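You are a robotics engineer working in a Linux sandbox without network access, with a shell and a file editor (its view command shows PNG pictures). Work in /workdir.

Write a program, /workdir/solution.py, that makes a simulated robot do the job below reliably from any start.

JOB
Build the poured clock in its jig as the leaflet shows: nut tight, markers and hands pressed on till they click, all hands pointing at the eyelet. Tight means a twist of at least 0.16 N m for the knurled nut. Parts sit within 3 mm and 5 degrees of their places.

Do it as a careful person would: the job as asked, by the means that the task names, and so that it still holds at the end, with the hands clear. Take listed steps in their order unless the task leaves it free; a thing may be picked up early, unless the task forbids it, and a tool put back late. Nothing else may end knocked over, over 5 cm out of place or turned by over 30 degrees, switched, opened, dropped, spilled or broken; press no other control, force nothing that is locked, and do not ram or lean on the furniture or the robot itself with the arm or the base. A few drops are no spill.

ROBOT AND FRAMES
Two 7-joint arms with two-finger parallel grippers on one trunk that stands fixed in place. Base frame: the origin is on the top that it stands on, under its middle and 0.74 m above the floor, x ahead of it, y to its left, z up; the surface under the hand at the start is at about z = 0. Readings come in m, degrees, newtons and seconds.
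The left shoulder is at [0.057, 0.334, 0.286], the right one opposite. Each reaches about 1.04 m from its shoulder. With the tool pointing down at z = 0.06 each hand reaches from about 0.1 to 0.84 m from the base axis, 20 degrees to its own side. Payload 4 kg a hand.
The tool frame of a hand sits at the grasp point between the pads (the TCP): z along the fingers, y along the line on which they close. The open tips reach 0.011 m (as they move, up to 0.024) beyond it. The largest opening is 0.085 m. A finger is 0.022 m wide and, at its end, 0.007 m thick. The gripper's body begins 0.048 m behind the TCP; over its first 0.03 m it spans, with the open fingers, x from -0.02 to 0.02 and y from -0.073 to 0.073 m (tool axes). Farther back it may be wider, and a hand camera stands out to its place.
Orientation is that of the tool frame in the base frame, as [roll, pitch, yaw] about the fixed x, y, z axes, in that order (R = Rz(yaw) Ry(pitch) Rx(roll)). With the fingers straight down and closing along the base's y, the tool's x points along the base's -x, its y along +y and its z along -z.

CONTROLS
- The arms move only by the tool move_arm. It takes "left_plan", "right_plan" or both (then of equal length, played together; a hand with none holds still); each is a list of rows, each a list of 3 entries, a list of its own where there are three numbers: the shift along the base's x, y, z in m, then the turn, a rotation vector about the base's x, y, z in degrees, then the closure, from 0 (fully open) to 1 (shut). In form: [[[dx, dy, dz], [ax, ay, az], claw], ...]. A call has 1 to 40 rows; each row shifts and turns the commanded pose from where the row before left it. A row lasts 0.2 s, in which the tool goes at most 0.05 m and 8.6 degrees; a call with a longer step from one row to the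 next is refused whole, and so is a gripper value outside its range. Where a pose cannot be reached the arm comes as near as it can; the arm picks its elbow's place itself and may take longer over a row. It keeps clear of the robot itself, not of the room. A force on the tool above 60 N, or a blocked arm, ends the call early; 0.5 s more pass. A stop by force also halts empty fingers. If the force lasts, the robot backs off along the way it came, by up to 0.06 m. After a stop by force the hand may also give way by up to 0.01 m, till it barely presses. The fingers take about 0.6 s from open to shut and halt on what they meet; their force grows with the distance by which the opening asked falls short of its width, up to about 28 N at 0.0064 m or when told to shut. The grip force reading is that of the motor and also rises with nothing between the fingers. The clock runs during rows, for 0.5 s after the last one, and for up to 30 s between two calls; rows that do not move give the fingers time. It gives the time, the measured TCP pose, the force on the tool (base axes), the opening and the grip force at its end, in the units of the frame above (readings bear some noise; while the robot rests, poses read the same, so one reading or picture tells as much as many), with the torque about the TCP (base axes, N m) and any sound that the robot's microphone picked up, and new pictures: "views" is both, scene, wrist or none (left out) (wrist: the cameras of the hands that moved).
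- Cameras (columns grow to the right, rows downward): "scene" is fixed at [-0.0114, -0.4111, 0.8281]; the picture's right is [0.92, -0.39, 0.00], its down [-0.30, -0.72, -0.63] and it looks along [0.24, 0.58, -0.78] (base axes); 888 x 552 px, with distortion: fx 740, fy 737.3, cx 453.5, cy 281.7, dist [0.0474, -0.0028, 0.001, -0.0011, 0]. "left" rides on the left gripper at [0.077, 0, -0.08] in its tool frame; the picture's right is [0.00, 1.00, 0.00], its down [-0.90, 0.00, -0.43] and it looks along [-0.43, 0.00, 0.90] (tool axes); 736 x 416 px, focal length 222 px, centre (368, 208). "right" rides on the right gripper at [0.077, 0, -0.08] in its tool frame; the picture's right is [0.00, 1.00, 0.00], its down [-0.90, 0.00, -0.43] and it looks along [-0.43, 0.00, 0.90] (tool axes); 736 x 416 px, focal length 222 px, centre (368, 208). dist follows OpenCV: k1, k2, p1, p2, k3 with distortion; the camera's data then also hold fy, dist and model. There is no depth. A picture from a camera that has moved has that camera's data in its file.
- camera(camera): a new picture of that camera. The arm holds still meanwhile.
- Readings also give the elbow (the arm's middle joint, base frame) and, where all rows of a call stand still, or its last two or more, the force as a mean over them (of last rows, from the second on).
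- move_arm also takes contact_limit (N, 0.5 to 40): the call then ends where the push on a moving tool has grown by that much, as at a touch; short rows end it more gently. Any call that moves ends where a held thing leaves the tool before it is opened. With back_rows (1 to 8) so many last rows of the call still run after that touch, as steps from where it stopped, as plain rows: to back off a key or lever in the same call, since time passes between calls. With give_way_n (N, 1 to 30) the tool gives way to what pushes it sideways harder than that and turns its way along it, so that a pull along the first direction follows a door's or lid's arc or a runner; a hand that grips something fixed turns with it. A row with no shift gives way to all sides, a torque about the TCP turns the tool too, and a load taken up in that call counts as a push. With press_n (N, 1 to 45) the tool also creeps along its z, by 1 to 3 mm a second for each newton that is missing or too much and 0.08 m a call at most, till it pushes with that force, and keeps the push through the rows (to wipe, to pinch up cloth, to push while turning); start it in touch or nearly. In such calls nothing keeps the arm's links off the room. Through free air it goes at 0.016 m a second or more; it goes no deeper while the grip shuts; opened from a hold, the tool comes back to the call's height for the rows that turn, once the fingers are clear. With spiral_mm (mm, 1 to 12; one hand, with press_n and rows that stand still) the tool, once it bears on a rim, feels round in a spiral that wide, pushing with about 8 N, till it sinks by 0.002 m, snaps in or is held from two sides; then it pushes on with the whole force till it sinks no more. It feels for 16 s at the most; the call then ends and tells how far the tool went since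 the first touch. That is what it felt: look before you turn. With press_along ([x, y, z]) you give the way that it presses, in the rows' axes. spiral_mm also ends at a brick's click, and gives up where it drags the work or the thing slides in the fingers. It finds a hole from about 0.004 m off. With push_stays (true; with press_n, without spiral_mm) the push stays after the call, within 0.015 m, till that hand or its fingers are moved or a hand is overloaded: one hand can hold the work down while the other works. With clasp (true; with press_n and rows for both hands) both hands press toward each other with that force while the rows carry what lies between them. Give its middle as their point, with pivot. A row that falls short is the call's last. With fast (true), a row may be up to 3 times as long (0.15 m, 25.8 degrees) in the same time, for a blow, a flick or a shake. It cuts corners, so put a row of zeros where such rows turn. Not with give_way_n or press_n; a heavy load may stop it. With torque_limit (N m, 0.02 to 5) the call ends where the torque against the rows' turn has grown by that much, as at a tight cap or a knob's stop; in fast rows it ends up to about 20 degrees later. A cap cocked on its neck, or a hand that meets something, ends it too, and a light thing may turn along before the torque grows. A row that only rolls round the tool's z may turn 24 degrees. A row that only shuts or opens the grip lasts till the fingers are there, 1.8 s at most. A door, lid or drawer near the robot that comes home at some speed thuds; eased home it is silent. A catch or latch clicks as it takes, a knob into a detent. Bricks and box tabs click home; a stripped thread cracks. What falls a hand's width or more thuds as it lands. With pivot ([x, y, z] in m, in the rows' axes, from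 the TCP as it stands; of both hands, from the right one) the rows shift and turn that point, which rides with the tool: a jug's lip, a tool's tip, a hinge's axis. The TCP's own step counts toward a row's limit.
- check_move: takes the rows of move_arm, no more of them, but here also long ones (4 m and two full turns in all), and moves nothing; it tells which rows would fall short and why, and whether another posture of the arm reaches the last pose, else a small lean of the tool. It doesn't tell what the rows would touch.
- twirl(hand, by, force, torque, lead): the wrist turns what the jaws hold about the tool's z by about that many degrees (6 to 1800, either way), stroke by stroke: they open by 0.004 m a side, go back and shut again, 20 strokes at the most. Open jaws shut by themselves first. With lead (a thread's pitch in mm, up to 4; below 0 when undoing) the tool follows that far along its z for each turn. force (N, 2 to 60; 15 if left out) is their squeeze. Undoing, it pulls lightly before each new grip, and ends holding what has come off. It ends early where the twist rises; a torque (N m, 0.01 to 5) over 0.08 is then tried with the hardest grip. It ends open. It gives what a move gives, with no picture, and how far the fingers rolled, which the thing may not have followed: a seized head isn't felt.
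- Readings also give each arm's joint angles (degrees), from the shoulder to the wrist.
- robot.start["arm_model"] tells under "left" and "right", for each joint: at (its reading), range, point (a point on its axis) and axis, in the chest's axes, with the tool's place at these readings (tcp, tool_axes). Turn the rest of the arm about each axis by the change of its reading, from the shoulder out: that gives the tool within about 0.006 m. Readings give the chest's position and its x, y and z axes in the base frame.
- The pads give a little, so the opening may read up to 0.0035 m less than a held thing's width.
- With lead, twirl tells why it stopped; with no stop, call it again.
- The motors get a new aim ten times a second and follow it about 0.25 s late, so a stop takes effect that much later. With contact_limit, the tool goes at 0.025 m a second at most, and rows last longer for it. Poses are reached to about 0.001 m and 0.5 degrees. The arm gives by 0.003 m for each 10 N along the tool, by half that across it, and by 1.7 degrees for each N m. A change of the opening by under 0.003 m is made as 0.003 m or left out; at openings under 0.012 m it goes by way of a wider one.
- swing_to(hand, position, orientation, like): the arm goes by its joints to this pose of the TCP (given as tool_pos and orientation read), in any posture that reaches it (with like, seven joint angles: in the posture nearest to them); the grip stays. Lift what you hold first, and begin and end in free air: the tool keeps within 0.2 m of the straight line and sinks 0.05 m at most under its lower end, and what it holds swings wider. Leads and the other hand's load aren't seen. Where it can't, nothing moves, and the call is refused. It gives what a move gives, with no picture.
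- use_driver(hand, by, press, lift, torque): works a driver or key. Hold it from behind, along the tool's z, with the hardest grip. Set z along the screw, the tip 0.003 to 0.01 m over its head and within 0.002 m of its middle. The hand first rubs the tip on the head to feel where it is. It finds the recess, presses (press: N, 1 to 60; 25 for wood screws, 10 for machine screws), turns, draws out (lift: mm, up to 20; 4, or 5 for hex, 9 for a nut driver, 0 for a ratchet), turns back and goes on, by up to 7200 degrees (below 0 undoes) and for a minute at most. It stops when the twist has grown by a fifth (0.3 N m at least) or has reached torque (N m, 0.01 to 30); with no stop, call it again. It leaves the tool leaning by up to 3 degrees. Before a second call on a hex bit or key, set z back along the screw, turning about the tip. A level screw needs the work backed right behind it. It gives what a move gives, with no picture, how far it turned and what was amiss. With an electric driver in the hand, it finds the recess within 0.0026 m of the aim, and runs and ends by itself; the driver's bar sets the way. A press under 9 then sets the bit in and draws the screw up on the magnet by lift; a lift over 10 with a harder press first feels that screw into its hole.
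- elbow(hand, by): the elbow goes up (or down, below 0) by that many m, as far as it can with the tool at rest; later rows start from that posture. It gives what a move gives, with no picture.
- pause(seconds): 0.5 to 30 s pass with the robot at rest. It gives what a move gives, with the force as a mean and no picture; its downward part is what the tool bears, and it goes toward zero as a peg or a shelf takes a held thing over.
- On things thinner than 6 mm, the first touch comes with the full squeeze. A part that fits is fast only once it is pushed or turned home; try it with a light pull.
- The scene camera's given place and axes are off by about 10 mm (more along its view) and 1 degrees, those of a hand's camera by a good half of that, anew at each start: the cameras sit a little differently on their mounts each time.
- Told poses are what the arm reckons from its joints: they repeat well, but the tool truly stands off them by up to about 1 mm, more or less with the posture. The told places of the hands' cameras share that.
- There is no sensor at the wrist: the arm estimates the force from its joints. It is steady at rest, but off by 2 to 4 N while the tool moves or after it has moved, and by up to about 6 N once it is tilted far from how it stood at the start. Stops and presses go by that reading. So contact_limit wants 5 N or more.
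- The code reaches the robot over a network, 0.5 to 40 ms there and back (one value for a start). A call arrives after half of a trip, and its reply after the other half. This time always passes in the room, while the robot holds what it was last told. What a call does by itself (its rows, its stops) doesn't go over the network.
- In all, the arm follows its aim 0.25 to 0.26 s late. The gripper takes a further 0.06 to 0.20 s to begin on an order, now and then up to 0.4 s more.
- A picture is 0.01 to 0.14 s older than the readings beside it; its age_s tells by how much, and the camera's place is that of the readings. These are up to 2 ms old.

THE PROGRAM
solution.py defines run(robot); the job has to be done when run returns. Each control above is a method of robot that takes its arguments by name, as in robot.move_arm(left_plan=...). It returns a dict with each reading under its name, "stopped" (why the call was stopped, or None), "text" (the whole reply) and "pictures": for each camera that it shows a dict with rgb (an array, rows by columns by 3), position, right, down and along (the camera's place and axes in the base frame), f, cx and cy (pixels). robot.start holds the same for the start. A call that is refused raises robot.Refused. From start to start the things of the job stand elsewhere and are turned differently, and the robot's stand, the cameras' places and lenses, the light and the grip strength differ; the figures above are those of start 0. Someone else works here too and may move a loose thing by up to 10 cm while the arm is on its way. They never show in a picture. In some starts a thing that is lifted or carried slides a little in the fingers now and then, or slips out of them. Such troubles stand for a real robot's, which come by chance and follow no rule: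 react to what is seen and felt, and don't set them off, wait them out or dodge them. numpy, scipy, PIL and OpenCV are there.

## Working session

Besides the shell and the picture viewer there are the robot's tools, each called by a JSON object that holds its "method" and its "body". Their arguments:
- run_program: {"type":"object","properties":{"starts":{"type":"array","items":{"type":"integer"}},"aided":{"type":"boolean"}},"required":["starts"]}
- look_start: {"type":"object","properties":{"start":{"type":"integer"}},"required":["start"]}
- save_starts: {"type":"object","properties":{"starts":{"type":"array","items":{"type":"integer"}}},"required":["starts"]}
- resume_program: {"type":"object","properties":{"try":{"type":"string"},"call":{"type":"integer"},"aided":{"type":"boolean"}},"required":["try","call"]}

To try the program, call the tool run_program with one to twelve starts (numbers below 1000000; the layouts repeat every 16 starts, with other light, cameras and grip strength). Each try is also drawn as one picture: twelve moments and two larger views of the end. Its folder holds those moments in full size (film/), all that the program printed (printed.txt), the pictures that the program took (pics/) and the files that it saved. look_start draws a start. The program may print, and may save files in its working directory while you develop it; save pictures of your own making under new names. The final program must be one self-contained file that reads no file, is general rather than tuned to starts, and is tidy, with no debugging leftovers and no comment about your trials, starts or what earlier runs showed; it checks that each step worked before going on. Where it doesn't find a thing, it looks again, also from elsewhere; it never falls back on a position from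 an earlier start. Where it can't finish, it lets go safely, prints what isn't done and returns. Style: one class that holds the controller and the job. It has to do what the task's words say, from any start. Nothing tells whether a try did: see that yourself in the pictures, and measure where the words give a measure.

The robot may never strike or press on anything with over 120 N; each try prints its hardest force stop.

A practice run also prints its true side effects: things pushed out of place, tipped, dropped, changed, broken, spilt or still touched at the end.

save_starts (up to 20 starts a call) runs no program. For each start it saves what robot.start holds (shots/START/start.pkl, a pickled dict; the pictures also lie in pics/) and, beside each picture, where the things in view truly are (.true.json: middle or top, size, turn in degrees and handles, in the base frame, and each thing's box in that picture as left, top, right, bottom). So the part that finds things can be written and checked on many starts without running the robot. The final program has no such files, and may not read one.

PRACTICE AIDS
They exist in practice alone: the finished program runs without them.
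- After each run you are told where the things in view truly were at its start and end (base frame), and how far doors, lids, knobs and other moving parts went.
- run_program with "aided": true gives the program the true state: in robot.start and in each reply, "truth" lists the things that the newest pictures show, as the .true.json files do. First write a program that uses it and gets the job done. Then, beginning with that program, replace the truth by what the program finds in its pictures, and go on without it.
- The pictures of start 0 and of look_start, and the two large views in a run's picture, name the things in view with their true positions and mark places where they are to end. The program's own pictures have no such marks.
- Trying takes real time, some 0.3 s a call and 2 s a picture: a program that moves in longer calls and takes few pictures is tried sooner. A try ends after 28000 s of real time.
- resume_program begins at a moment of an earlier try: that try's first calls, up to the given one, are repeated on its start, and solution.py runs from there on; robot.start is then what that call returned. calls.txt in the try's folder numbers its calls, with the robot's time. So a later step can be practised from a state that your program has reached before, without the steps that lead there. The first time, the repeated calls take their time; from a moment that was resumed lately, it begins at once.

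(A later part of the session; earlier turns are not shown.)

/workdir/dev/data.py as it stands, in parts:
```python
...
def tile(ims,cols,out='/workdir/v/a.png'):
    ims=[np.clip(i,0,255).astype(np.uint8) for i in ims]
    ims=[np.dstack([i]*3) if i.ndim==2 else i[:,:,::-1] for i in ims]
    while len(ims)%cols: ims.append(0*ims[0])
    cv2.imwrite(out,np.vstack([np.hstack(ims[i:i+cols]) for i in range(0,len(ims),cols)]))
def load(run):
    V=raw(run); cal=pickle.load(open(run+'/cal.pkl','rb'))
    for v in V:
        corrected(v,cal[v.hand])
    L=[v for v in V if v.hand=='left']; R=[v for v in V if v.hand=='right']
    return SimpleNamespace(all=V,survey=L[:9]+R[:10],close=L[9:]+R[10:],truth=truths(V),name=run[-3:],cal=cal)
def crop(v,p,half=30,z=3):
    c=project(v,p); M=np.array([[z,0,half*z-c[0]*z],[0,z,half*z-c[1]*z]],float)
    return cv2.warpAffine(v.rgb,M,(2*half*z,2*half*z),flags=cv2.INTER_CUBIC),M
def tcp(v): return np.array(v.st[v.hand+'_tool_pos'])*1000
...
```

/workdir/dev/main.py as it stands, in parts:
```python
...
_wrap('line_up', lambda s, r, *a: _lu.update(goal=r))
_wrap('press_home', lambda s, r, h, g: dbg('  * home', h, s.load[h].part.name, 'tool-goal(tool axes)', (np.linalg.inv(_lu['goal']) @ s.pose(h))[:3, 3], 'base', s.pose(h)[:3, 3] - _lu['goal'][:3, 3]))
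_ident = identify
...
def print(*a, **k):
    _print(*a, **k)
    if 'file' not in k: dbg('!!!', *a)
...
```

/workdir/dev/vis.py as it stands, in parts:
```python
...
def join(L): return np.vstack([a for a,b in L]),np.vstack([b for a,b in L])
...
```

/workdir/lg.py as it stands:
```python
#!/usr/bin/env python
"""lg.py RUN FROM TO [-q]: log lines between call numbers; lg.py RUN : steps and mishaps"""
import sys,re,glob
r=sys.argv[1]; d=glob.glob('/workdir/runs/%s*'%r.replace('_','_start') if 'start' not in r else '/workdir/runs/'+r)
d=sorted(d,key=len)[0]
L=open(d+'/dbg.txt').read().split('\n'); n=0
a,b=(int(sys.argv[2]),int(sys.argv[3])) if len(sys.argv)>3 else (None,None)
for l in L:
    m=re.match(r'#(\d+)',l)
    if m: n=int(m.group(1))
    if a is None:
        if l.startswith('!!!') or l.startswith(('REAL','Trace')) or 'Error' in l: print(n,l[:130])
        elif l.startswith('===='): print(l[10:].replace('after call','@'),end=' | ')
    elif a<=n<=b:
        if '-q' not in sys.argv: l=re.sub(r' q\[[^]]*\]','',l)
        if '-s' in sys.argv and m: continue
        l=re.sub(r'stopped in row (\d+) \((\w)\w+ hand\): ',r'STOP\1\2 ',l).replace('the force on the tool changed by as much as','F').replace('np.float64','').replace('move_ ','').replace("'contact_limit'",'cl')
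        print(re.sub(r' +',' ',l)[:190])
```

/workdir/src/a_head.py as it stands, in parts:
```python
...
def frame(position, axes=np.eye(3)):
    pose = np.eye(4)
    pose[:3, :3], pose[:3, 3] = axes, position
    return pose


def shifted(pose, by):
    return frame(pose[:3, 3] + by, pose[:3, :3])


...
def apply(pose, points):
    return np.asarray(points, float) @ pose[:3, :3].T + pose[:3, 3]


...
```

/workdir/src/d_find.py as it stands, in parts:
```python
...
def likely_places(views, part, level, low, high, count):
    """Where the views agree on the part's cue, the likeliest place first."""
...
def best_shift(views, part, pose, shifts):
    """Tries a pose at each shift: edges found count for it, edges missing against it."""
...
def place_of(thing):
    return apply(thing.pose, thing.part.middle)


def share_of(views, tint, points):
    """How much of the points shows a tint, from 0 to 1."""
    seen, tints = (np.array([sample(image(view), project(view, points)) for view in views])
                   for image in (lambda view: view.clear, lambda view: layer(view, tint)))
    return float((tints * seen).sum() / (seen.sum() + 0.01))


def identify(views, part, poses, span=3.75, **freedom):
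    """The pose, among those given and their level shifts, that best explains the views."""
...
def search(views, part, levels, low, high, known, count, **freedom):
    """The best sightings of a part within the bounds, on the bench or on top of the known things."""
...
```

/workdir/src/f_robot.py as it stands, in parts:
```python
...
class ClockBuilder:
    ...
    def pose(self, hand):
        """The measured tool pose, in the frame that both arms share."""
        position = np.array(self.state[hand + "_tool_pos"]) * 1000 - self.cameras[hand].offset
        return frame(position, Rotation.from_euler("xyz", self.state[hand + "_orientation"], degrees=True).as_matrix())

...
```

View /workdir/v/a.png

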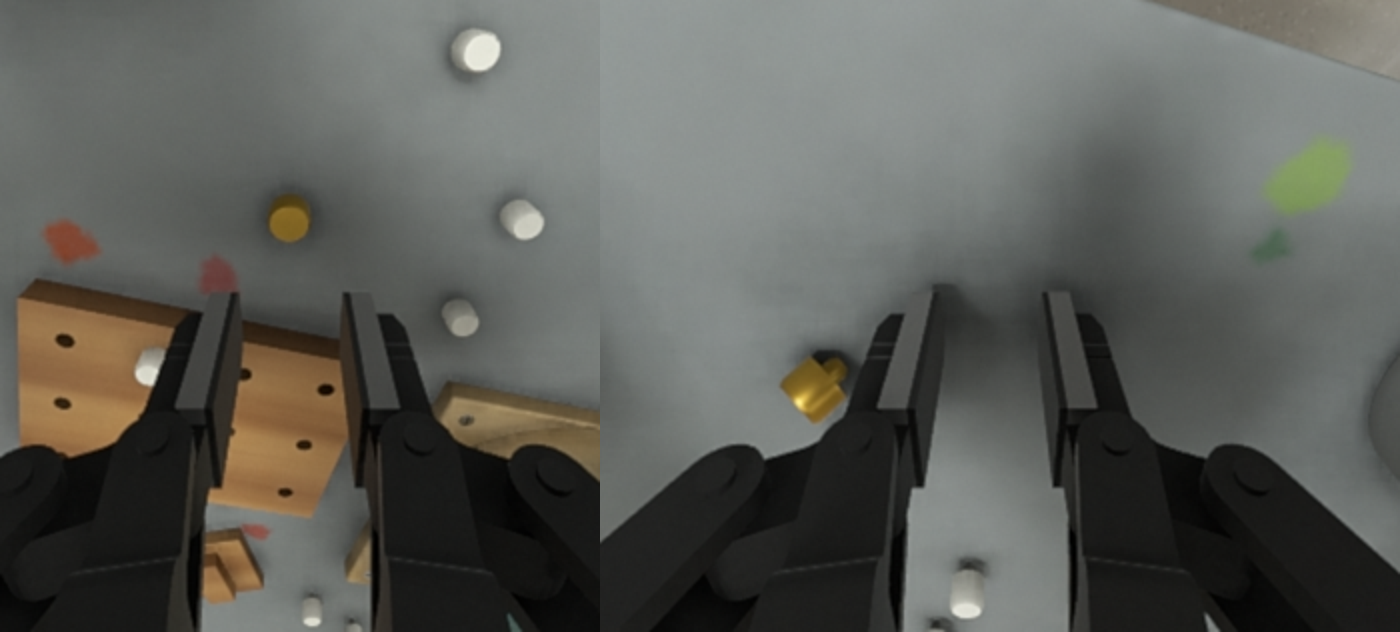

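```bash
cd /workdir
cat dev/data.py; ./lg.py 025_3 85 133 | cut -c1-170 | head -70
```

```text
import pickle,glob,os,sys,time
for f in sorted(glob.glob('/workdir/src/*.py')): exec(compile(open(f).read(),f,'exec'))
np.set_printoptions(precision=2,suppress=True,linewidth=170)
RUNS=sorted(glob.glob('/workdir/runs/019_*'))
def raw(run):
    V=[]
    files=sorted([f for f in glob.glob(run+'/pics/*.png') if not os.path.basename(f).startswith('000')],key=lambda f:int(os.path.basename(f).split('_')[0]))
    P=pickle.load(open(run+'/log.pkl','rb')); files=files[-len(P):]
    for p,f in zip(P,files):
        p['rgb']=cv2.imread(f)[:,:,::-1]
        h=p['hand']; st=p['st']; v=view_from(p,SimpleNamespace(mount=np.eye(4),offset=np.zeros(3),grey=np.full(3,128.)),frame(np.array(st[h+'_tool_pos'])*1000,Rotation.from_euler('xyz',st[h+'_orientation'],degrees=True).as_matrix()),st[h+'_grip_width']*1000); v.hand=p['hand']; v.truth=p['truth']; v.st=p['st']; v.n=p['n']; V.append(v)
    return V
def truths(V):
    T=[]
    for v in V:
        for t in v.truth or []:
            c=np.array(t['centre'])*1000
            if not any(u['name']==t['name'] and np.linalg.norm(u['c']-c)<4 for u in T): T.append(dict(t,c=c))
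    return T
def tile(ims,cols,out='/workdir/v/a.png'):
    ims=[np.clip(i,0,255).astype(np.uint8) for i in ims]
    ims=[np.dstack([i]*3) if i.ndim==2 else i[:,:,::-1] for i in ims]
    while len(ims)%cols: ims.append(0*ims[0])
    cv2.imwrite(out,np.vstack([np.hstack(ims[i:i+cols]) for i in range(0,len(ims),cols)]))
def load(run):
    V=raw(run); cal=pickle.load(open(run+'/cal.pkl','rb'))
    for v in V:
        corrected(v,cal[v.hand])
    L=[v for v in V if v.hand=='left']; R=[v for v in V if v.hand=='right']
    return SimpleNamespace(all=V,survey=L[:9]+R[:10],close=L[9:]+R[10:],truth=truths(V),name=run[-3:],cal=cal)
def crop(v,p,half=30,z=3):
    c=project(v,p); M=np.array([[z,0,half*z-c[0]*z],[0,z,half*z-c[1]*z]],float)
    return cv2.warpAffine(v.rgb,M,(2*half*z,2*half*z),flags=cv2.INTER_CUBIC),M
def tcp(v): return np.array(v.st[v.hand+'_tool_pos'])*1000
if os.path.exists('/workdir/v/a.png'): os.remove('/workdir/v/a.png')

def draw(v,f,half=30,z=3,col=(255,0,255)):
    im,M=crop(v,f.place+UP*f.part.top/2,half,z); im=np.clip(im,0,255).astype(np.uint8)
    for u in projected_edges(v,f.part,f.pose)[1]@M[:,:2].T+M[:,2]: cv2.circle(im,tuple(np.round(u*16).astype(int)),12,col,-1,cv2.LINE_AA,4)
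    return im
#85 cam l
 * ident jig [315. -48.4 -0.3] ax[ 0. -0. 1.] yaw0.2 q0.88 tilt 0.0
 * ident face [231.4 176.1 45. ] ax[-0. -0. 1.] yaw27.0 q0.52 tilt 0.0
 * jig jig [315. -49.7 0. ] ax[ 0. -0. 1.] yaw-0.1 q0.51 leaflet 546 {'left': (array([ 0. , 1.2, -0.3]), array([ 2.7, -0.5, 0.6])), 'right': (array([0. , 0. , 2.3]), arra
 * stock face [231.4 176.1 45. ] ax[-0. -0. 1.] yaw27.0 q0.52
 * stock movement [444.9 237.5 0. ] ax[-0. 0. 1.] yaw54.9 q0.60
 * stock nut [ 470.8 -270.7 16. ] ax[ 0. -0. 1.] yaw-0.3 q0.63
 * stock rubber washer [ 467.2 -167.3 16. ] ax[-0. -0. 1.] yaw0.0 q0.67
 * stock steel washer [ 469. -218.8 16. ] ax[-0. 0. 1.] yaw0.0 q0.74
 * stock hour hand [429.9 40.7 14. ] ax[ 0. -0. 1.] yaw-1.2 q0.62
 * stock minute hand [429.2 -5.3 14. ] ax[0. 0. 1.] yaw-1.4 q0.74
 * stock second hand [428.5 -51.2 14. ] ax[ 0. -0. 1.] yaw-1.5 q0.79
 * stock large marker [ 132.5 -294.8 10. ] ax[-0. -0. 1.] yaw-0.0 q0.63
 * stock large marker [ 161.6 -115.2 10. ] ax[-0. 0. 1.] yaw0.4 q0.65
 * stock large marker [ 318.2 -230.2 19. ] ax[-0. 0. 1.] yaw0.1 q0.61
 * stock large marker [ 280.4 -268. 19. ] ax[-0. 0. 1.] yaw0.2 q0.59
 * stock small marker [ 277.2 -362.2 6. ] ax[-0.1 1. -0. ] yaw-91.9 q0.66
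 * stock small marker [ 375. -195.1 10. ] ax[ 0. -0. 1.] yaw-0.0 q0.61
 * stock small marker [473. -97.7 10. ] ax[-0. -0. 1.] yaw-0.0 q0.60
 * stock small marker [ 162. -156.2 10. ] ax[-0. 0. 1.] yaw-0.1 q0.57
 * stock small marker [ 367.2 -276.3 10. ] ax[-0. -0. 1.] yaw-0.1 q0.53
 * stock small marker [ 124.3 -131.8 10. ] ax[-0. -0. 1.] yaw0.1 q0.51
 * stock small marker [ 280.3 -230.1 19. ] ax[ 0. -0. 1.] yaw-0.1 q0.50
 * stock small marker [ 241.5 -268. 19. ] ax[-0. -0. 1.] yaw0.3 q0.47
==== step 1 standing the markers up after call 85 t=99
#86 check left hand would fall short: row 22, 23, 25, 27, 28 (row 22: the arm would meet the other arm; short by 0.014 m and 8.0 degrees; no clear posture reaches the las
#87 check left hand would fall short: row 13, 14, 15, 16, 17, 18, 19, 20, 21, 22, 23, 27, 28 (row 13: joint 6, 7 at its end (1 is at the shoulder); short by 0.005 m and 3
#89 t138 l [330.3 482.1 260.9] [180 0 120] w85.1 F[ 0.7 -0.6 -1.9] 
 * over left [330. 480. 260.] h-60 lean0 cost0.2
#91 t140 r [ 288.2 -353.6 88.9] [172 0 -86] w20.7 F[-2.3 -0.8 -0.3] 
 * over right move [ 279.7 -354. 27.8] h-266 lean8 cost19.1
#92 cam r
 * confirm small marker [ 277.2 -362.2 6. ] ax[-0.1 1. -0. ] yaw-91.9 q0.66 -> (array([ 0.3, -0.7, -0. ]), (0.66)) TRUE [ 277. -365. 6.] tilt90 yaw180.0
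#93 t141 r [ 283.1 -354.1 51.3] [172 0 -87] w20.7 F[-1.3 -2.8 -0.7] 
#94 t143 r [ 281.7 -353.6 38. ] [172 0 -87] w20.7 F[-0.1 -0.9 -1.5] {cl: 6} ['STOP6r F was asked; the commanded pose now l']
!!! Trying again: the fingers met something beside the small marker.
#95 t144 r [ 288.5 -354.2 87.8] [172 0 -87] w20.7 F[-2.5 -0.3 -0.4] 
#97 t148 r [ 379.2 -480.1 261.5] [180 0 -90] w85.1 F[-2.3 0.1 -2.5] 
 * over right [ 380. -480. 260.] h90 lean0 cost0.0
#98 check left hand would fall short: row 22, 23, 24, 28, 29 (row 22: the arm would meet the other arm; short by 0.01 m and 1.0 degrees; no clear posture reaches the last
#99 check left hand would fall short: row 14, 15, 16, 17, 18, 19, 20, 21, 22, 23, 24, 25, 26, 27, 28, 29, 30, 31 (row 14: joint 6, 7 at its end (1 is at the shoulder); sh
#101 t150 r [ 289.8 -379.3 88.7] [172 0 -88] w14.5 F[-1.4 -2.5 -1.7] 
 * over right pass [ 281.4 -380.5 27.7] h-267 lean8 cost21.6
#102 cam r
 * confirm small marker [ 277.5 -362.9 6. ] ax[-0. 1. -0.] yaw-95.0 q0.66 -> (array([-0.5, -0.2, -0. ]), (0.64)) TRUE [ 277. -365. 6.] tilt90 yaw180.0
#103 t152 r [ 283.9 -380.4 51.6] [172 0 -86] w14.5 F[-2.1 -0.8 -2.1] 
#104 t153 r [ 282.8 -380.4 38.8] [172 0 -86] w14.5 F[-2.5 -0.6 -1.1] {cl: 6} ['STOP5r F was asked; the commanded pose now l']
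!!! Trying again: the fingers met something beside the small marker.
#105 t155 r [ 289.3 -380. 88.7] [172 0 -86] w14.5 F[-2.5 0.7 -0.2] 
#107 t158 r [ 380.3 -481.2 261.8] [180 0 -90] w85.1 F[-1.7 -0.7 -0.6] 
 * over right [ 380. -480. 260.] h90 lean0 cost0.0
#108 check left hand would fall short: row 22, 23, 24, 28, 29 (row 22: the arm would meet the other arm; short by 0.012 m and 2.0 degrees; no clear posture reaches the la
#109 check left hand would fall short: row 14, 15, 16, 17, 18, 19, 20, 21, 22, 23, 24, 25, 26, 27, 28, 29, 30, 31 (row 14: joint 6, 7 at its end (1 is at the shoulder); s
#111 t161 r [ 306.9 -364.2 85.2] [ 180 -25 -176] w23.9 F[-3.2 0.1 -1. ] 
 * over right move [ 281.5 -365.4 28.6] h4 lean25 cost21.6
#112 cam r
 * confirm small marker [ 277.1 -363.2 6. ] ax[-0.1 1. -0. ] yaw-94.4 q0.66 -> (array([ 0.2, 0.9, -0. ]), (0.73)) TRUE [ 277. -365. 6.] tilt90 yaw180.0
#113 t162 r [ 290.8 -364.6 50.7] [ 180 -25 -179] w23.9 F[-1.9 -1.1 -4.4] 
#114 t164 r [ 284.1 -364.3 35.4] [ 180 -25 -179] w23.9 F[-2.7 -1.8 -1.7] {cl: 6} ['STOP6r F was asked; the commanded pose now l']
!!! Trying again: the fingers met something beside the small marker.
#115 t166 r [ 305.3 -364.1 81.2] [ 180 -25 -179] w23.9 F[-1.8 -0.6 -2.6] 
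#117 t169 r [ 379.6 -480.4 262.5] [ 180 0 -120] w84.9 F[-0.9 -0.9 -2.1] 
 * over right [ 380. -480. 260.] h60 lean0 cost0.2
#118 check left hand would fall short: row 21, 22, 23, 24 (row 21: the arm would meet the other arm; short by 0.007 m and 1.0 degrees; no clear posture reaches the last p
#119 check left hand would fall short: row 14, 15, 16, 17, 18, 19, 20, 21, 22, 23, 24, 25, 26, 27, 28, 29, 30, 31 (row 14: joint 6, 7 at its end (1 is at the shoulder); s
#121 t176 l [ 264.8 -352.4 85.4] [-172 0 -89] w20.7 F[-1.4 0.7 -0.7] 
 * over left move [ 274.1 -354.3 27.8] h-269 lean8 cost25.3
#122 cam l
 * confirm small marker [ 277.3 -362.3 6. ] ax[-0. 1. -0.] yaw-81.4 q0.66 -> (array([ 0.2, -1.4, -0. ]), (0.66)) TRUE [ 277. -365. 6.] tilt90 yaw180.0
#123 t177 l [ 270.8 -354.2 49.3] [-172 0 -89] w20.7 F[-2.3 -1.1 -0.7] 
```

```bash
cd /workdir && cat > dev/t.py <<'EOF'
exec(open('/workdir/dev/data.py').read())
D=load('/workdir/runs/025_start3')
ims=[]
for v in D.all:
    if v.n in (92,102,112,122):
        ims.append(crop(v,np.array([277,-364,6.]),90,3)[0])
tile(ims,2)
for t in D.truth:
    if 'marker' not in t['name']: print(t['name'],t['c'],t.get('size'),t.get('yaw'))
EOF
python dev/t.py
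```

```text
clock movement [445. 237.  27.] [0.056, 0.056, 0.055] -35.0
poured clock face [232. 176.  48.] [0.18, 0.18, 0.006] -63.0
rubber washer [ 468. -167.   18.] [0.027, 0.027, 0.003] -88.0
steel washer [ 469. -219.   17.] [0.023, 0.023, 0.002] -88.0
```

View /workdir/v/a.png

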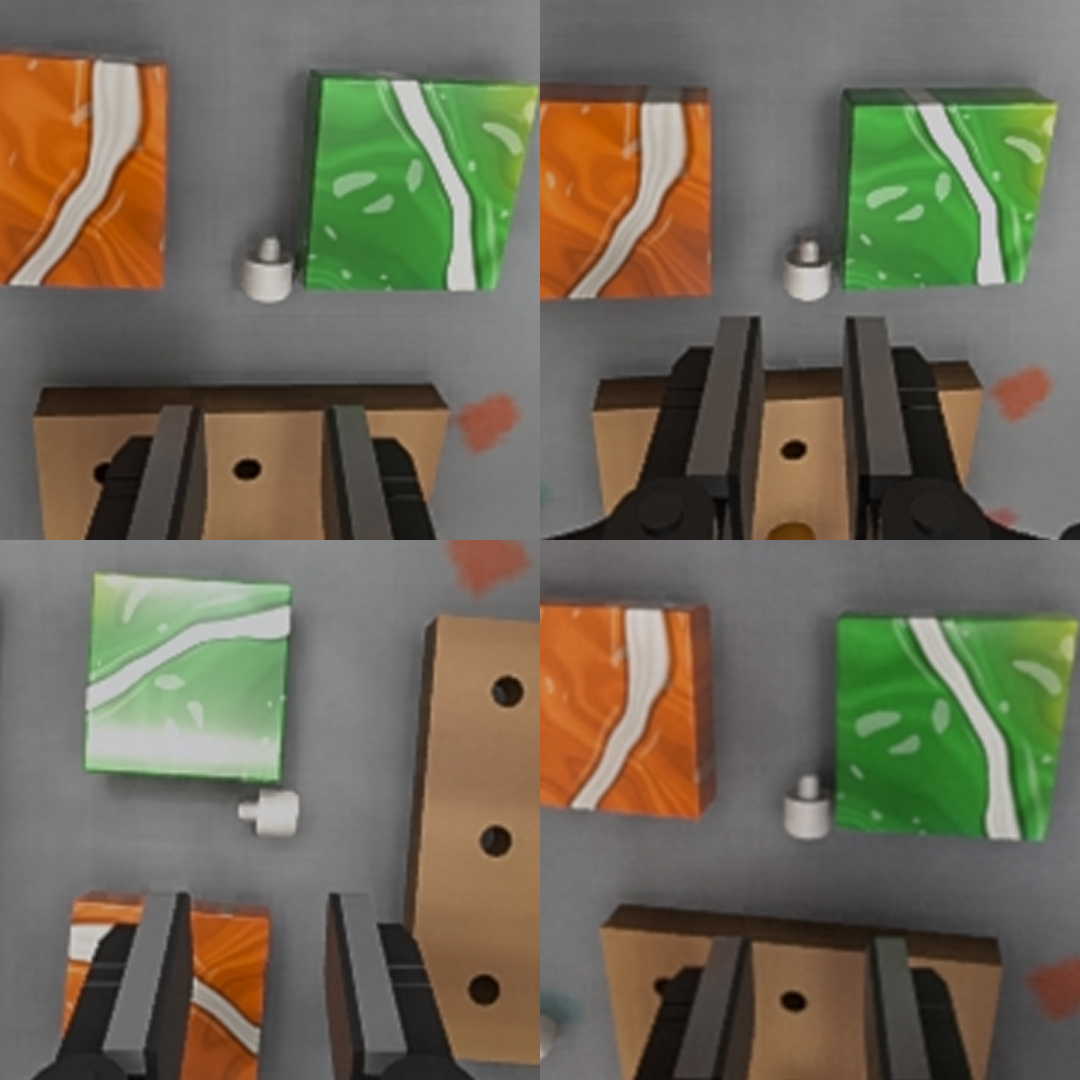

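```bash
cd /workdir && for s in 0 1; do grep -E "held|short|home|lineup|!!!" runs/025_start$s/dbg.txt | sed -e 's/np.float64//g; s/tool-goal(tool axes)//; s/meas-aim.*//' | awk '/held/{printf "\n"} {printf "%s", $0}' | tr -s ' ' | cut -c1-260; done
```

```text
 * held movement d [ 0.4 0. -0. ] dyaw 0.0 q0.52 at [313.8 99.4 77.9] TRUE [314. 99. 97.] tilt0 yaw0.0 * lineup shift [0.2 0.4] * short 0.3 () False
 * held rubber washer d [-0.3 0. -0. ] dyaw 0.0 q0.53 at [313.9 100.3 96.1] TRUE [314. 100. 98.] tilt8 yaw-113.0 * lineup shift [ 0.3 -0.1] * short 1.1 () False#137 check right hand would fall short: row 16, 17 (row 16: joint 6, 7 at its end (1 is at the shoul
 * held steel washer d [ 0.1 0. -0. ] dyaw 0.0 q0.54 at [314.6 100.9 95.7] TRUE [315. 100. 96.] tilt1 yaw-112.0 * lineup shift [-0.6 -0.5] * short 11.1 () False * short 2.0 () False
 * held nut d [ 0.8 -0. 0. ] dyaw 0.0 q0.51 at [315.2 99.9 99.4] * lineup shift [-0.6 -0.3] * short 9.7 () False * short 5.5 () False
 * held large marker d [0.1 0. 0. ] dyaw 0.0 q0.51 at [389.2 100.2 79. ] TRUE [389. 99. 79.] tilt0 yaw153.0 * lineup shift [-0.2 1. ] * short 0.9 () False * home left large marker [0.9 0. 2.6] base [ 0.8 0.2 -2.6]
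 * held large marker d [ 0.6 -0. 0. ] dyaw 0.0 q0.51 at [313.6 25.9 78.8] TRUE [315. 26. 79.] tilt0 yaw152.0 * lineup shift [ 0.5 -0.8] * short 0.8 () True * home right large marker [0.1 0.6 0.4] base [ 0.1 0.6 -0.4]
 * held large marker d [-0.7 -0. 0. ] dyaw 0.0 q0.54 at [240.6 100.1 79.2] TRUE [242. 100. 80.] tilt0 yaw-90.0 * lineup shift [-0.9 -1.3] * short 0.6 () True * home right large marker [-0. 0.5 1.2] base [ 0.2 0.5 -1.2]#315 check right hand would fall short: ro
 * held large marker d [ 0.7 -0. 0. ] dyaw 0.0 q0.41 at [314.1 174.5 79.8] TRUE [316. 174. 79.] tilt0 yaw180.0 * lineup shift [-0.1 -1. ] * short 2.2 () True * home right large marker [ 1. -0. 0.4] base [-1. 0.2 -0.4]
 * held small marker d [ 0.9 -0. 0. ] dyaw 0.0 q0.32 at [378.5 64.2 79.2] TRUE [379. 63. 79.] tilt1 yaw157.0 * lineup shift [ 0.2 -1.3] * short 1.3 () True * home right small marker [0.7 0.4 0.1] base [ 0. 0.8 -0.1]
 * held small marker d [ 0.1 -0. 0. ] dyaw -0.0 q0.25 at [351.6 36.1 78.9] TRUE [352. 35. 79.] tilt1 yaw-110.0 * lineup shift [-1.4 -0.5] * short 1.3 () True * home right small marker [-0.2 1.1 -0.3] base [1. 0.3 0.3]
 * held small marker d [ 0.3 -0. 0. ] dyaw -0.0 q0.35 at [276.8 36.7 78.9] TRUE [277. 36. 79.] tilt0 yaw-71.0 * lineup shift [ 0.5 -1.3] * short 0.6 () True * home right small marker [0.2 0.5 0.5] base [ 0.2 0.5 -0.5]!!! Trying again: the fingers missed the sm
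 * held small marker d [0.1 0. 0. ] dyaw -0.0 q0.00 at [249.9 63.4 79.3] TRUE [251. 64. 79.] tilt0 yaw10.0 * lineup shift [ 0.2 -0.6] * short 1.0 () True * home left small marker [1.5 0.1 1.1] base [-0.3 -1.4 -1.1]
 * held small marker d [ 5.8 -0. -0. ] dyaw -0.0 q0.53 at [249. 132.1 79.5] TRUE [252. 139. 79.] tilt0 yaw-91.0 * lineup shift [1.4 5.5] * short 5.2 () True * short 5.3 () True * short 5.0 () True * short 5.1 () True * short 5.0 () True * short 4.8 () True * s
 * held small marker d [ 4.6 0. -0. ] dyaw -0.0 q0.03 at [249.3 133.7 78.5] TRUE [252. 140. 79.] tilt0 yaw-91.0 * lineup shift [0.8 3.8] * short 4.8 () True * short 4.8 () True * short 4.9 () True * short 4.7 () True * short 4.7 () True * short 4.8 () True * s
 * held small marker d [-0.6 0. -0. ] dyaw -0.0 q0.52 at [250.1 137. 79. ] TRUE [251. 137. 79.] tilt0 yaw-91.0 * lineup shift [-0.5 -0.2] * short 0.9 () True * home left small marker [-0.1 0.3 2.8] base [ 0.2 -0.3 -2.8]
 * held small marker d [ 0.9 -0. 0. ] dyaw -0.0 q0.39 at [278.2 165.3 78.8] TRUE [278. 164. 78.] tilt0 yaw-71.0 * lineup shift [-1.4 -1.5] * short 2.1 () True * home left small marker [-0.5 0. 2.2] base [-0.5 -0.3 -2.2]
 * held small marker d [-1.4 0. 0. ] dyaw -0.0 q0.62 at [349.8 163.9 78.9] TRUE [351. 163. 79.] tilt2 yaw-78.0 * lineup shift [0.3 0.9] * short 4.0 () True * short 4.0 () True * short 0.8 () True * home left small marker [ 0.7 -0.4 2. ] base [ 0.5 0.7 -2. ]
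#750 t953 move_ l [290.3 -21.7 136.6] [180 0 30] w0.0 F[ 0. -2.4 2.7] q[ 73 28 23 107 -15 48 -72] ['heard: thud', 'stopped in row 9 (left hand): the held thing left the tool; the commanded pose is now the measured one']!!! Trying again: the small marker left t
 * held small marker d [ 1.9 -0. 0. ] dyaw -0.0 q0.00 at [376.9 136.6 79.7] TRUE [379. 137. 80.] tilt1 yaw-28.0 * lineup shift [1.5 1.2] * short 4.7 () True * short 5.2 () True * short 5.0 () True * short 1.3 () True * home left small marker [1.3 1.3 0.8] base
 * held hour hand d [-0.6 -0. 0. ] dyaw -0.8 q0.55 at [314.9 100.4 97.8] TRUE [351. 164. 55.] tilt0 yaw-76.0 * lineup shift [-0.1 0.1] * short 5.9 () True * short 5.9 () True * short 5.9 () True * short 0.6 () True * home left hour hand [0.3 0.6 2.1] base [-0.
 * held minute hand d [ 0.2 -0. -0. ] dyaw -0.3 q0.59 at [313.9 100.8 97.7] * lineup shift [ 0.8 -0.2] * short 7.1 () True * short 7.0 () True * short 7.1 () True * short 1.3 () True * home left minute hand [0.5 0.6 1.2] base [-0.5 0.6 -1.2]
 * held second hand d [-0.3 -0. -0. ] dyaw -0.9 q0.56 at [315.3 100.8 98.6] * lineup shift [-0.1 -0.2] * short 4.7 () True * short 5.0 () True * short 4.2 () True * short 1.5 () True * home left second hand [0.9 0.5 0.8] base [-0.9 0.5 -0.8]!!! The clock is bu

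 * held movement d [-3.3 -0. 0. ] dyaw -0.4 q0.33 at [311.6 -49.5 77.6] TRUE [313. -51. 97.] tilt0 yaw179.0 * lineup shift [3. 0.1] * short -0.0 () False
 * held rubber washer d [-0.9 0. 0. ] dyaw -0.0 q0.43 at [314. -50.2 95.9] TRUE [315. -51. 97.] tilt6 yaw-62.0 * lineup shift [0.2 0.8] * short 1.6 () False#131 check right hand would fall short: row 20 (row 20: the arm would meet the robot's body; short by 0.
 * held steel washer d [ 1.1 0. -0. ] dyaw 0.0 q0.53 at [313.5 -47.8 95.6] TRUE [314. -49. 96.] tilt0 yaw-122.0 * lineup shift [ 1.1 -1.2] * short 1.5 () False
 * held nut d [-1.1 0. 0. ] dyaw -0.0 q0.45 at [314.1 -47.2 98.2] * lineup shift [ 0.2 -1.7] * short 3.7 () False
 * held large marker d [-0.5 0. -0. ] dyaw 0.0 q0.43 at [388.6 -48.3 79.3] TRUE [389. -48. 79.] tilt2 yaw117.0 * lineup shift [ 0.1 -0.2] * short 0.9 () False * home right large marker [ 0.2 -0.2 0.9] base [ 0.2 0.3 -0.9]
 * held large marker d [ 1.3 -0. 0. ] dyaw 0.0 q0.37 at [ 314.5 -122.9 79.2] TRUE [ 317. -123. 78.] tilt0 yaw-70.0 * lineup shift [ 1.1 -0.5] * short 2.5 () True * home left large marker [ 0.8 -0.6 -0.9] base [-0.5 -0.8 0.9]#335 check left hand would fall shor
 * held large marker d [-0.5 -0. -0. ] dyaw -0.0 q0.37 at [241.4 -48.9 79. ] TRUE [241. -50. 79.] tilt1 yaw52.0 * lineup shift [-0.2 -1.2] * short 1.1 () True * home left large marker [ 0.2 -0.6 0.1] base [-0.1 -0.6 -0.1]!!! Trying again: the fingers missed th
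 * held large marker d [-0.9 -0. 0. ] dyaw -0.0 q0.53 at [314. 24.6 79.7] TRUE [314. 24. 80.] tilt1 yaw161.0 * lineup shift [-0.8 -0.1] * short 0.6 () True * home left large marker [0.1 0.5 0.5] base [ 0.5 -0.2 -0.5]
 * held small marker d [-0.1 -0. 0. ] dyaw 0.0 q0.45 at [379.6 -85.9 79.4] TRUE [379. -86. 79.] tilt1 yaw12.0 * lineup shift [0.4 0.1] * short 0.7 () True * home left small marker [-0.1 -0. 0.5] base [-0.1 -0. -0.5]
 * held small marker d [-0. 0. 0.] dyaw -0.0 q0.40 at [ 352.2 -112.8 79.2] TRUE [ 352. -114. 79.] tilt0 yaw-25.0 * lineup shift [-0.1 -0.6] * short 1.3 () True * home left small marker [0.5 0.1 0. ] base [ 0.5 0.1 -0. ]
 * held small marker d [0.6 0. 0. ] dyaw -0.0 q0.34 at [ 279.2 -112.7 79.3] TRUE [ 279. -114. 80.] tilt0 yaw-127.0 * lineup shift [-1. -0.8] * short 0.6 () True * home left small marker [ 0.1 -0.2 0.3] base [ 0. 0.2 -0.3]
 * held small marker d [-0.1 0. 0. ] dyaw 0.0 q0.25 at [251. -86. 78.8] TRUE [251. -87. 79.] tilt0 yaw142.0 * lineup shift [ 0. -0.1] * short 1.0 () True * home left small marker [-0.2 0.7 0.1] base [-0.1 -0.7 -0.1]
 * held small marker d [ 0.3 0. -0. ] dyaw 0.0 q0.25 at [251.3 -12.3 79.3] TRUE [252. -13. 79.] tilt0 yaw-131.0 * lineup shift [-0.4 0.2] * short 1.3 () True * home left small marker [-0.2 0.3 0. ] base [-0.2 -0.4 -0. ]
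 * held small marker d [ 0.8 0. -0. ] dyaw -0.0 q0.14 at [279.2 15.8 78.9] TRUE [279. 15. 79.] tilt1 yaw-89.0 * lineup shift [-1.5 -1. ] * short 1.4 () True * home left small marker [-0.2 -0. -0.3] base [-0.2 -0. 0.3]
 * held small marker d [ 0.4 -0. 0. ] dyaw 0.0 q0.49 at [351.6 15.7 79.4] TRUE [353. 15. 79.] tilt0 yaw-69.0 * lineup shift [ 1. -0.3] * short 4.8 () True * short 5.0 () True * short 4.9 () True * short 5.0 () True * short 4.9 () True * short 4.9 () True * sho
 * held small marker d [ 7.7 -0. 0. ] dyaw 0.0 q0.40 at [371.2 -12.7 79.3] TRUE [380. -12. 79.] tilt1 yaw157.0 * lineup shift [7. 1.2] * short 5.0 () True * short 5.1 () True * short 5.1 () True * short 5.1 () True * short 5.1 () True * short 5.1 () True * sho
 * held small marker d [-4.5 -0. 0. ] dyaw 0.0 q0.04 at [383.2 -10. 79. ] TRUE [384. -10. 78.] tilt0 yaw157.0 * lineup shift [-4.5 -2.1] * short 1.5 () True * home left small marker [ 0.9 0.2 -0.3] base [-0.9 -0.3 0.3]
 * held hour hand d [ 0.1 -0. 0. ] dyaw -0.9 q0.48 at [314.2 -48.4 97.9] TRUE [278. 14. 55.] tilt0 yaw-89.0 * lineup shift [ 0.5 -0.4] * short 0.7 () True * home left hour hand [ 0.4 -0.1 0.6] base [-0.4 -0.2 -0.6]
 * held minute hand d [ 0.5 -0. -0. ] dyaw 0.0 q0.60 at [315.1 -48.7 97.7] * lineup shift [ 0.5 -0.2] * short 8.1 () True * short 8.3 () True * short 8.3 () True * short 8.2 () True * short 8.0 () True * short 8.0 () True * short 8.1 () True * short 8.0 () Tru
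 * held second hand d [ 0.2 -0. -0. ] dyaw -0.3 q0.42 at [314.9 -49.2 98.3] * lineup shift [ 0.4 -0.6] * short 2.5 () True * home left second hand [ 0.4 0.1 -0.6] base [-0.4 0.1 0.6]!!! The clock is built.
```

```bash
cd /workdir && cat > dev/t.py <<'EOF'
exec(open('/workdir/dev/data.py').read())
import re
ims=[]
for run in ('025_start0','025_start1'):
    D=load('/workdir/runs/'+run)
    L=open('/workdir/runs/%s/dbg.txt'%run).read().split('\n')
    ns=[]
    for i,l in enumerate(L):
        if 'held small' in l:
            j=i
            while ' cam ' not in L[j]: j-=1
            ns.append((int(L[j].split()[0][1:]),l.split('d [')[-1].split()[0]))
    for n,d in ns:
        v=[v for v in D.all if v.n==n][0]
        im=np.clip(crop(v,apply(v.tool,[0,0,22]),28,4)[0],0,255).astype(np.uint8)
        cv2.putText(im,'%d %s'%(n,d),(4,14),0,0.5,(255,255,0),1)
        ims.append(im)
tile(ims,7)
EOF
python dev/t.py
```

```text
(no output)
```

View /workdir/v/a.png

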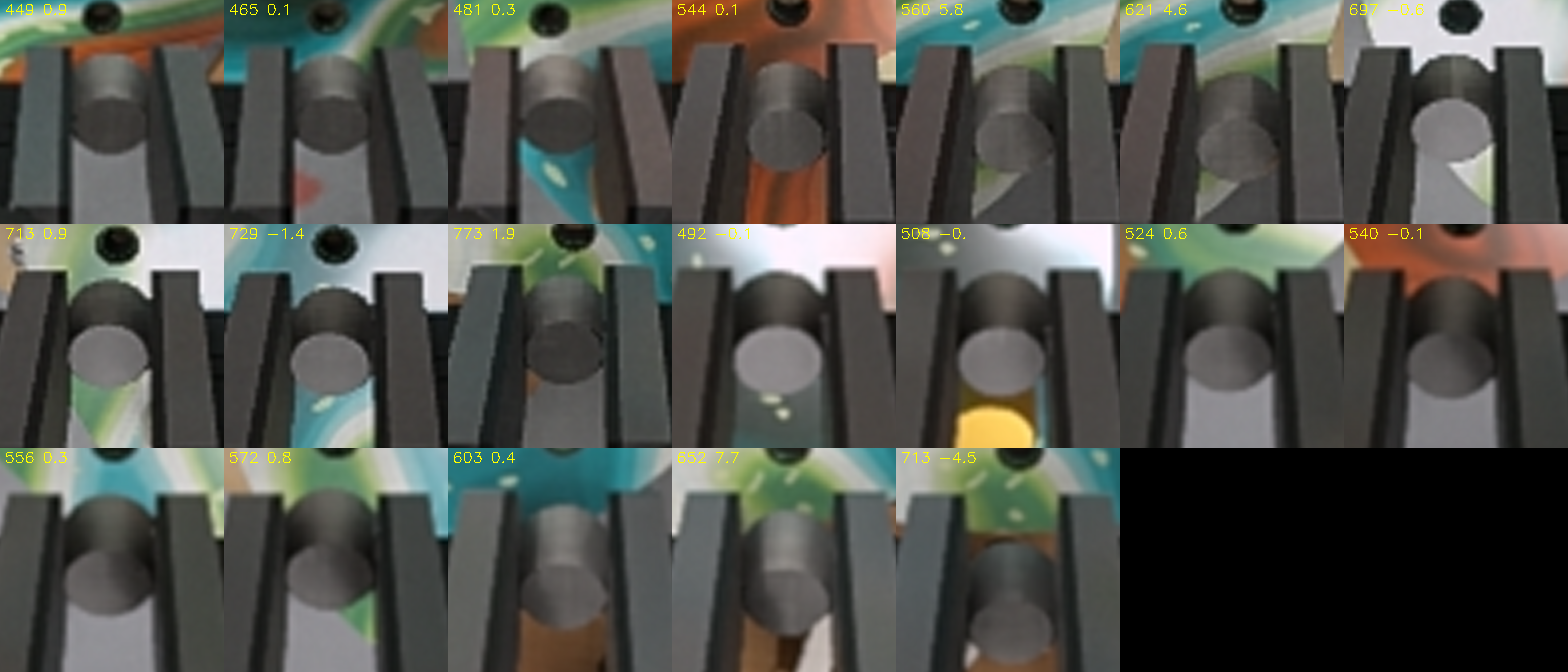

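```bash
cd /workdir && cat > dev/t.py <<'EOF'
exec(open('/workdir/dev/data.py').read())
import re
for run in ('025_start0','025_start1'):
    D=load('/workdir/runs/'+run)
    L=open('/workdir/runs/%s/dbg.txt'%run).read().split('\n')
    for i,l in enumerate(L):
        if 'held small' in l or 'held large' in l:
            part=SMALL if 'small' in l else LARGE
            j=i
            while ' cam ' not in L[j]: j-=1
            n=int(L[j].split()[0][1:]); d=float(l.split('d [')[-1].split()[0])
            at=np.array(l.split('at [')[-1].split(']')[0].split(),float)
            v=[v for v in D.all if v.n==n][0]
            x=v.tool[:3,0]; pose=frame(at-UP*7.5-d*x)
            sh=np.arange(-8,8.1,1)
            a=[best_shift([v],part,pose,x[None]*s)[0] for s in sh]
            b=[best_shift([v],part,shifted(pose,x*s),np.zeros((1,3)))[0] for s in sh]
            print(n,part.name[0],'%4.1f'%d,' '.join('%3d'%s for s in a),'| %d'%sh[np.argmax(b)])
EOF
python dev/t.py
```

```text
272 l  0.1   0  -1 -18 -26 -24 -19   2  32  27   8  -8 -20 -28 -19 -12 -17 -17 | -1
291 l  0.6 -15 -18 -23 -25 -29 -28 -21 -12   2   9  -4 -18 -23 -21  -7   0  -6 | 1
307 l -0.7  -8 -12 -15 -18 -19 -16  -5  -4 -12 -24 -29 -26 -23 -17 -20 -22 -18 | -1
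433 l  0.7 -17 -10 -16 -25 -31 -32 -25  -5   8   8   3  -9 -20 -16 -12 -10 -12 | 1
449 s  0.9  -9 -12 -19 -19 -21 -21 -19 -10  -1   3  -1  -7 -11  -9  -7  -7  -7 | 1
465 s  0.1 -12 -15 -22 -20 -19 -19 -18 -10  -4  -4  -6 -13 -16 -11 -12 -17 -11 | 0
481 s  0.3  -5 -10 -18 -15 -17 -22 -18  -6   0  -4 -11 -13 -16 -16 -11 -16 -11 | 0
544 s  0.1 -23 -26 -27 -28 -26 -25 -20 -12  -3  -7 -21 -25 -22 -15  -7 -15 -26 | 0
560 s  5.8 -19 -20 -23 -24 -23 -21 -17  -9  -9 -16 -18 -15 -15  -5  -5 -18 -23 | 6
621 s  4.6 -18 -20 -22 -22 -20 -15  -5  -2 -12 -16 -17 -13  -5  -2  -7 -16 -21 | 5
697 s -0.6   0  -4 -19 -25 -22 -21 -11  10   9   0 -14 -16 -17 -13 -11 -13 -14 | -1
713 s  0.9 -12  -3  -2 -13 -18 -15 -12  -9   6  10   1 -11 -11 -10 -11  -7  -5 | 1
729 s -1.4  -2 -17 -24 -21 -19 -12   9  18   5  -9 -20 -18 -16  -9 -17 -23 -19 | -1
773 s  1.9 -14 -14 -16 -21 -21 -21 -21 -20 -13  -6  -3 -11 -15 -10 -12 -11 -14 | 2
288 l -0.5  -3 -10 -23 -29 -31 -30  -2  39  38  10  -2 -20 -26 -22 -15 -13 -33 | 0
321 l  1.3 -16 -13 -27 -27 -27 -27 -21 -12   7  21  11 -11 -26 -32 -31 -25 -12 | 1
359 l -0.5  -3 -20 -28 -32 -23 -18 -16  -6  -2 -13 -25 -25 -27 -30 -25 -14 -15 | 0
476 l -0.9 -27 -33 -33 -33 -26  -2  31  44  25  -9 -22 -23 -19  -9  -7 -17 -30 | -1
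492 s -0.1  -4 -21 -24 -24 -21 -22 -10  23  23   3 -23 -29 -28 -23   1   3  -8 | -1
508 s -0.0 -16 -33 -35 -33 -32 -26 -11  16  22   0 -22 -28 -27 -27 -11   0 -15 | 0
524 s  0.6  -6 -18 -23 -25 -26 -27 -25 -10  11   6 -10 -26 -28 -22 -16 -11 -16 | 0
540 s -0.1 -18 -24 -25 -25 -26 -24 -15   2   9  -2 -15 -25 -22 -26 -11 -10 -27 | 0
556 s  0.3 -15 -21 -24 -25 -25 -25 -20  -5   5   3 -11 -28 -29 -21 -15 -12 -21 | 0
572 s  0.8 -13 -18 -25 -28 -28 -26 -26 -15  -2   3  -9 -24 -28 -21 -20 -17 -24 | 1
603 s  0.4 -31 -30 -30 -31 -31 -31 -28 -15  -4   0 -21 -29 -25 -26 -24 -10  -9 | 1
652 s  7.7 -37 -35 -30 -31 -35 -34 -32 -26 -16  -7 -19 -28 -21 -17 -15  -6  -8 | 1
713 s -4.5 -26 -25 -15  -2  -3  -5 -12 -22 -30 -22 -23  -8 -11 -13  -2 -16 -22 | 6
```

```bash
cd /workdir && ./lg.py 025_0 314 345 | grep -v "^#[0-9]* t" | cut -c1-150; cat > dev/t.py <<'EOF'
exec(open('/workdir/dev/data.py').read())
D=load('/workdir/runs/025_start0')
V=[v for v in D.all if 314<v.n<335]
p=np.array([91.8,-9.8,0])
tile([crop(v,p+10*UP,40,3)[0] for v in V],5)
for v in V:
    r=identify([v],LARGE,[frame(p)]); print(v.n,place_of(r),r.quality,r.gain,share_of([v],'brass',apply(r.pose,LARGE.paint)))
for f in search(V[1:5],LARGE,[0,9,10,14,53],p[:2]-130,p[:2]+130,[],3): print(place_of(f),f.quality)
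print(likely_places(V[1:5],LARGE,0,p[:2]-130,p[:2]+130,5))
EOF
python dev/t.py
```

```text
==== step 10 marker 9 after call 314 t=443
#315 check right hand would fall short: row 10, 11 (row 10: the arm would meet the robot's body; short by 0.026 m and 0.0 degrees; no clear posture re
#316 check right hand would fall short: row 11, 12, 13, 14, 15, 16, 17, 18, 19, 20, 21, 22, 25 (row 11: joint 6, 7 at its end (1 is at the shoulder); 
#317 check right hand would fall short: row 10, 11 (row 10: the arm would meet the robot's body; short by 0.029 m and 0.0 degrees; no clear posture re
#318 check right hand would fall short: row 22, 23, 24, 25 (row 22: the arm would meet the robot's body; short by 0.009 m and 18.0 degrees; no clear p
 * over right mount [91.8 -9.8 31.7] h-30 lean0 cost0.4
#321 cam r
 * confirm large marker [91.8 -9.8 10. ] ax[-0. 0. 1.] yaw0.0 q0.64 -> None TRUE [ 92. -10. 8.] tilt0 yaw-142.0
 * over right [ 91.8 -9.8 140. ] h24 lean0 cost0.3
#324 cam r
 * over right [ 91.8 -9.8 140. ] h-56 lean0 cost0.1
#327 cam r
 * over right [ 91.8 -9.8 140. ] h-136 lean0 cost0.4
#330 cam r
 * over right [ 91.8 -9.8 140. ] h-216 lean0 cost0.7
#333 cam r
 * over right [ 380. -480. 260.] h-210 lean0 cost0.0
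#338 cam l
#341 cam l
#344 cam l
321 [ 89.99 -14.21  10.  ] 0.0 -24.159819223161747 0.0
324 [92.89 -5.38 10.  ] 0.0 -6.934902173725626 0.0
327 [89.98 -9.54 10.  ] 0.0 -5.382438003406193 0.05917847156524658
330 [91.1  -9.17 10.  ] 0.20696805863329418 24.91845769825666 0.20789717137813568
333 [91.47 -9.6  10.  ] 0.657914788013766 23.33713863478311 0.9960058927536011
[91.65 -9.71 10.  ] 0.32694423994067356
[(np.float32(0.29229665), array([92.3, -9.3,  0. ]))]
```

View /workdir/v/a.png

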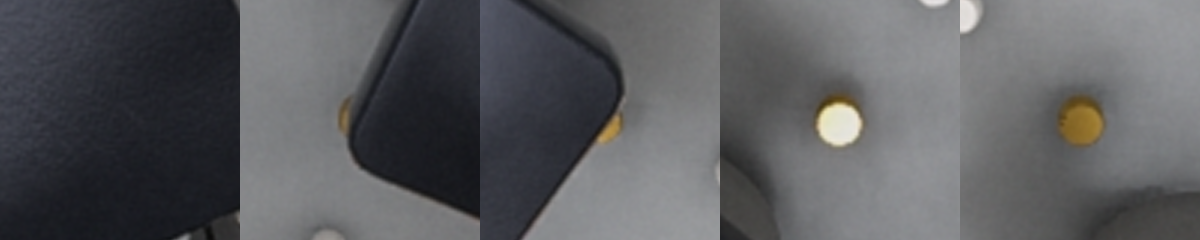

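```bash
cd /workdir && cat > dev/t.py <<'EOF'
exec(open('/workdir/dev/data.py').read())
D=load('/workdir/runs/025_start0')
V=[v for v in D.all if 314<v.n<335]
tile([v.rgb for v in V[:4]],2)
for v in V: print(v.n,v.pose[:3,3],tcp(v))
EOF
python dev/t.py
```

```text
321 [ 23.28  22.26 180.58] [91.4 -9.8 93.9]
324 [ 26.11 -46.22 228.46] [ 91.9 -10.2 141.4]
327 [ 44.23  48.6  228.41] [ 91.6  -9.2 141.2]
330 [140.88  46.79 228.51] [ 91.8  -9.1 141.5]
333 [155.31 -48.31 228.32] [ 91.8  -9.1 141.2]
```

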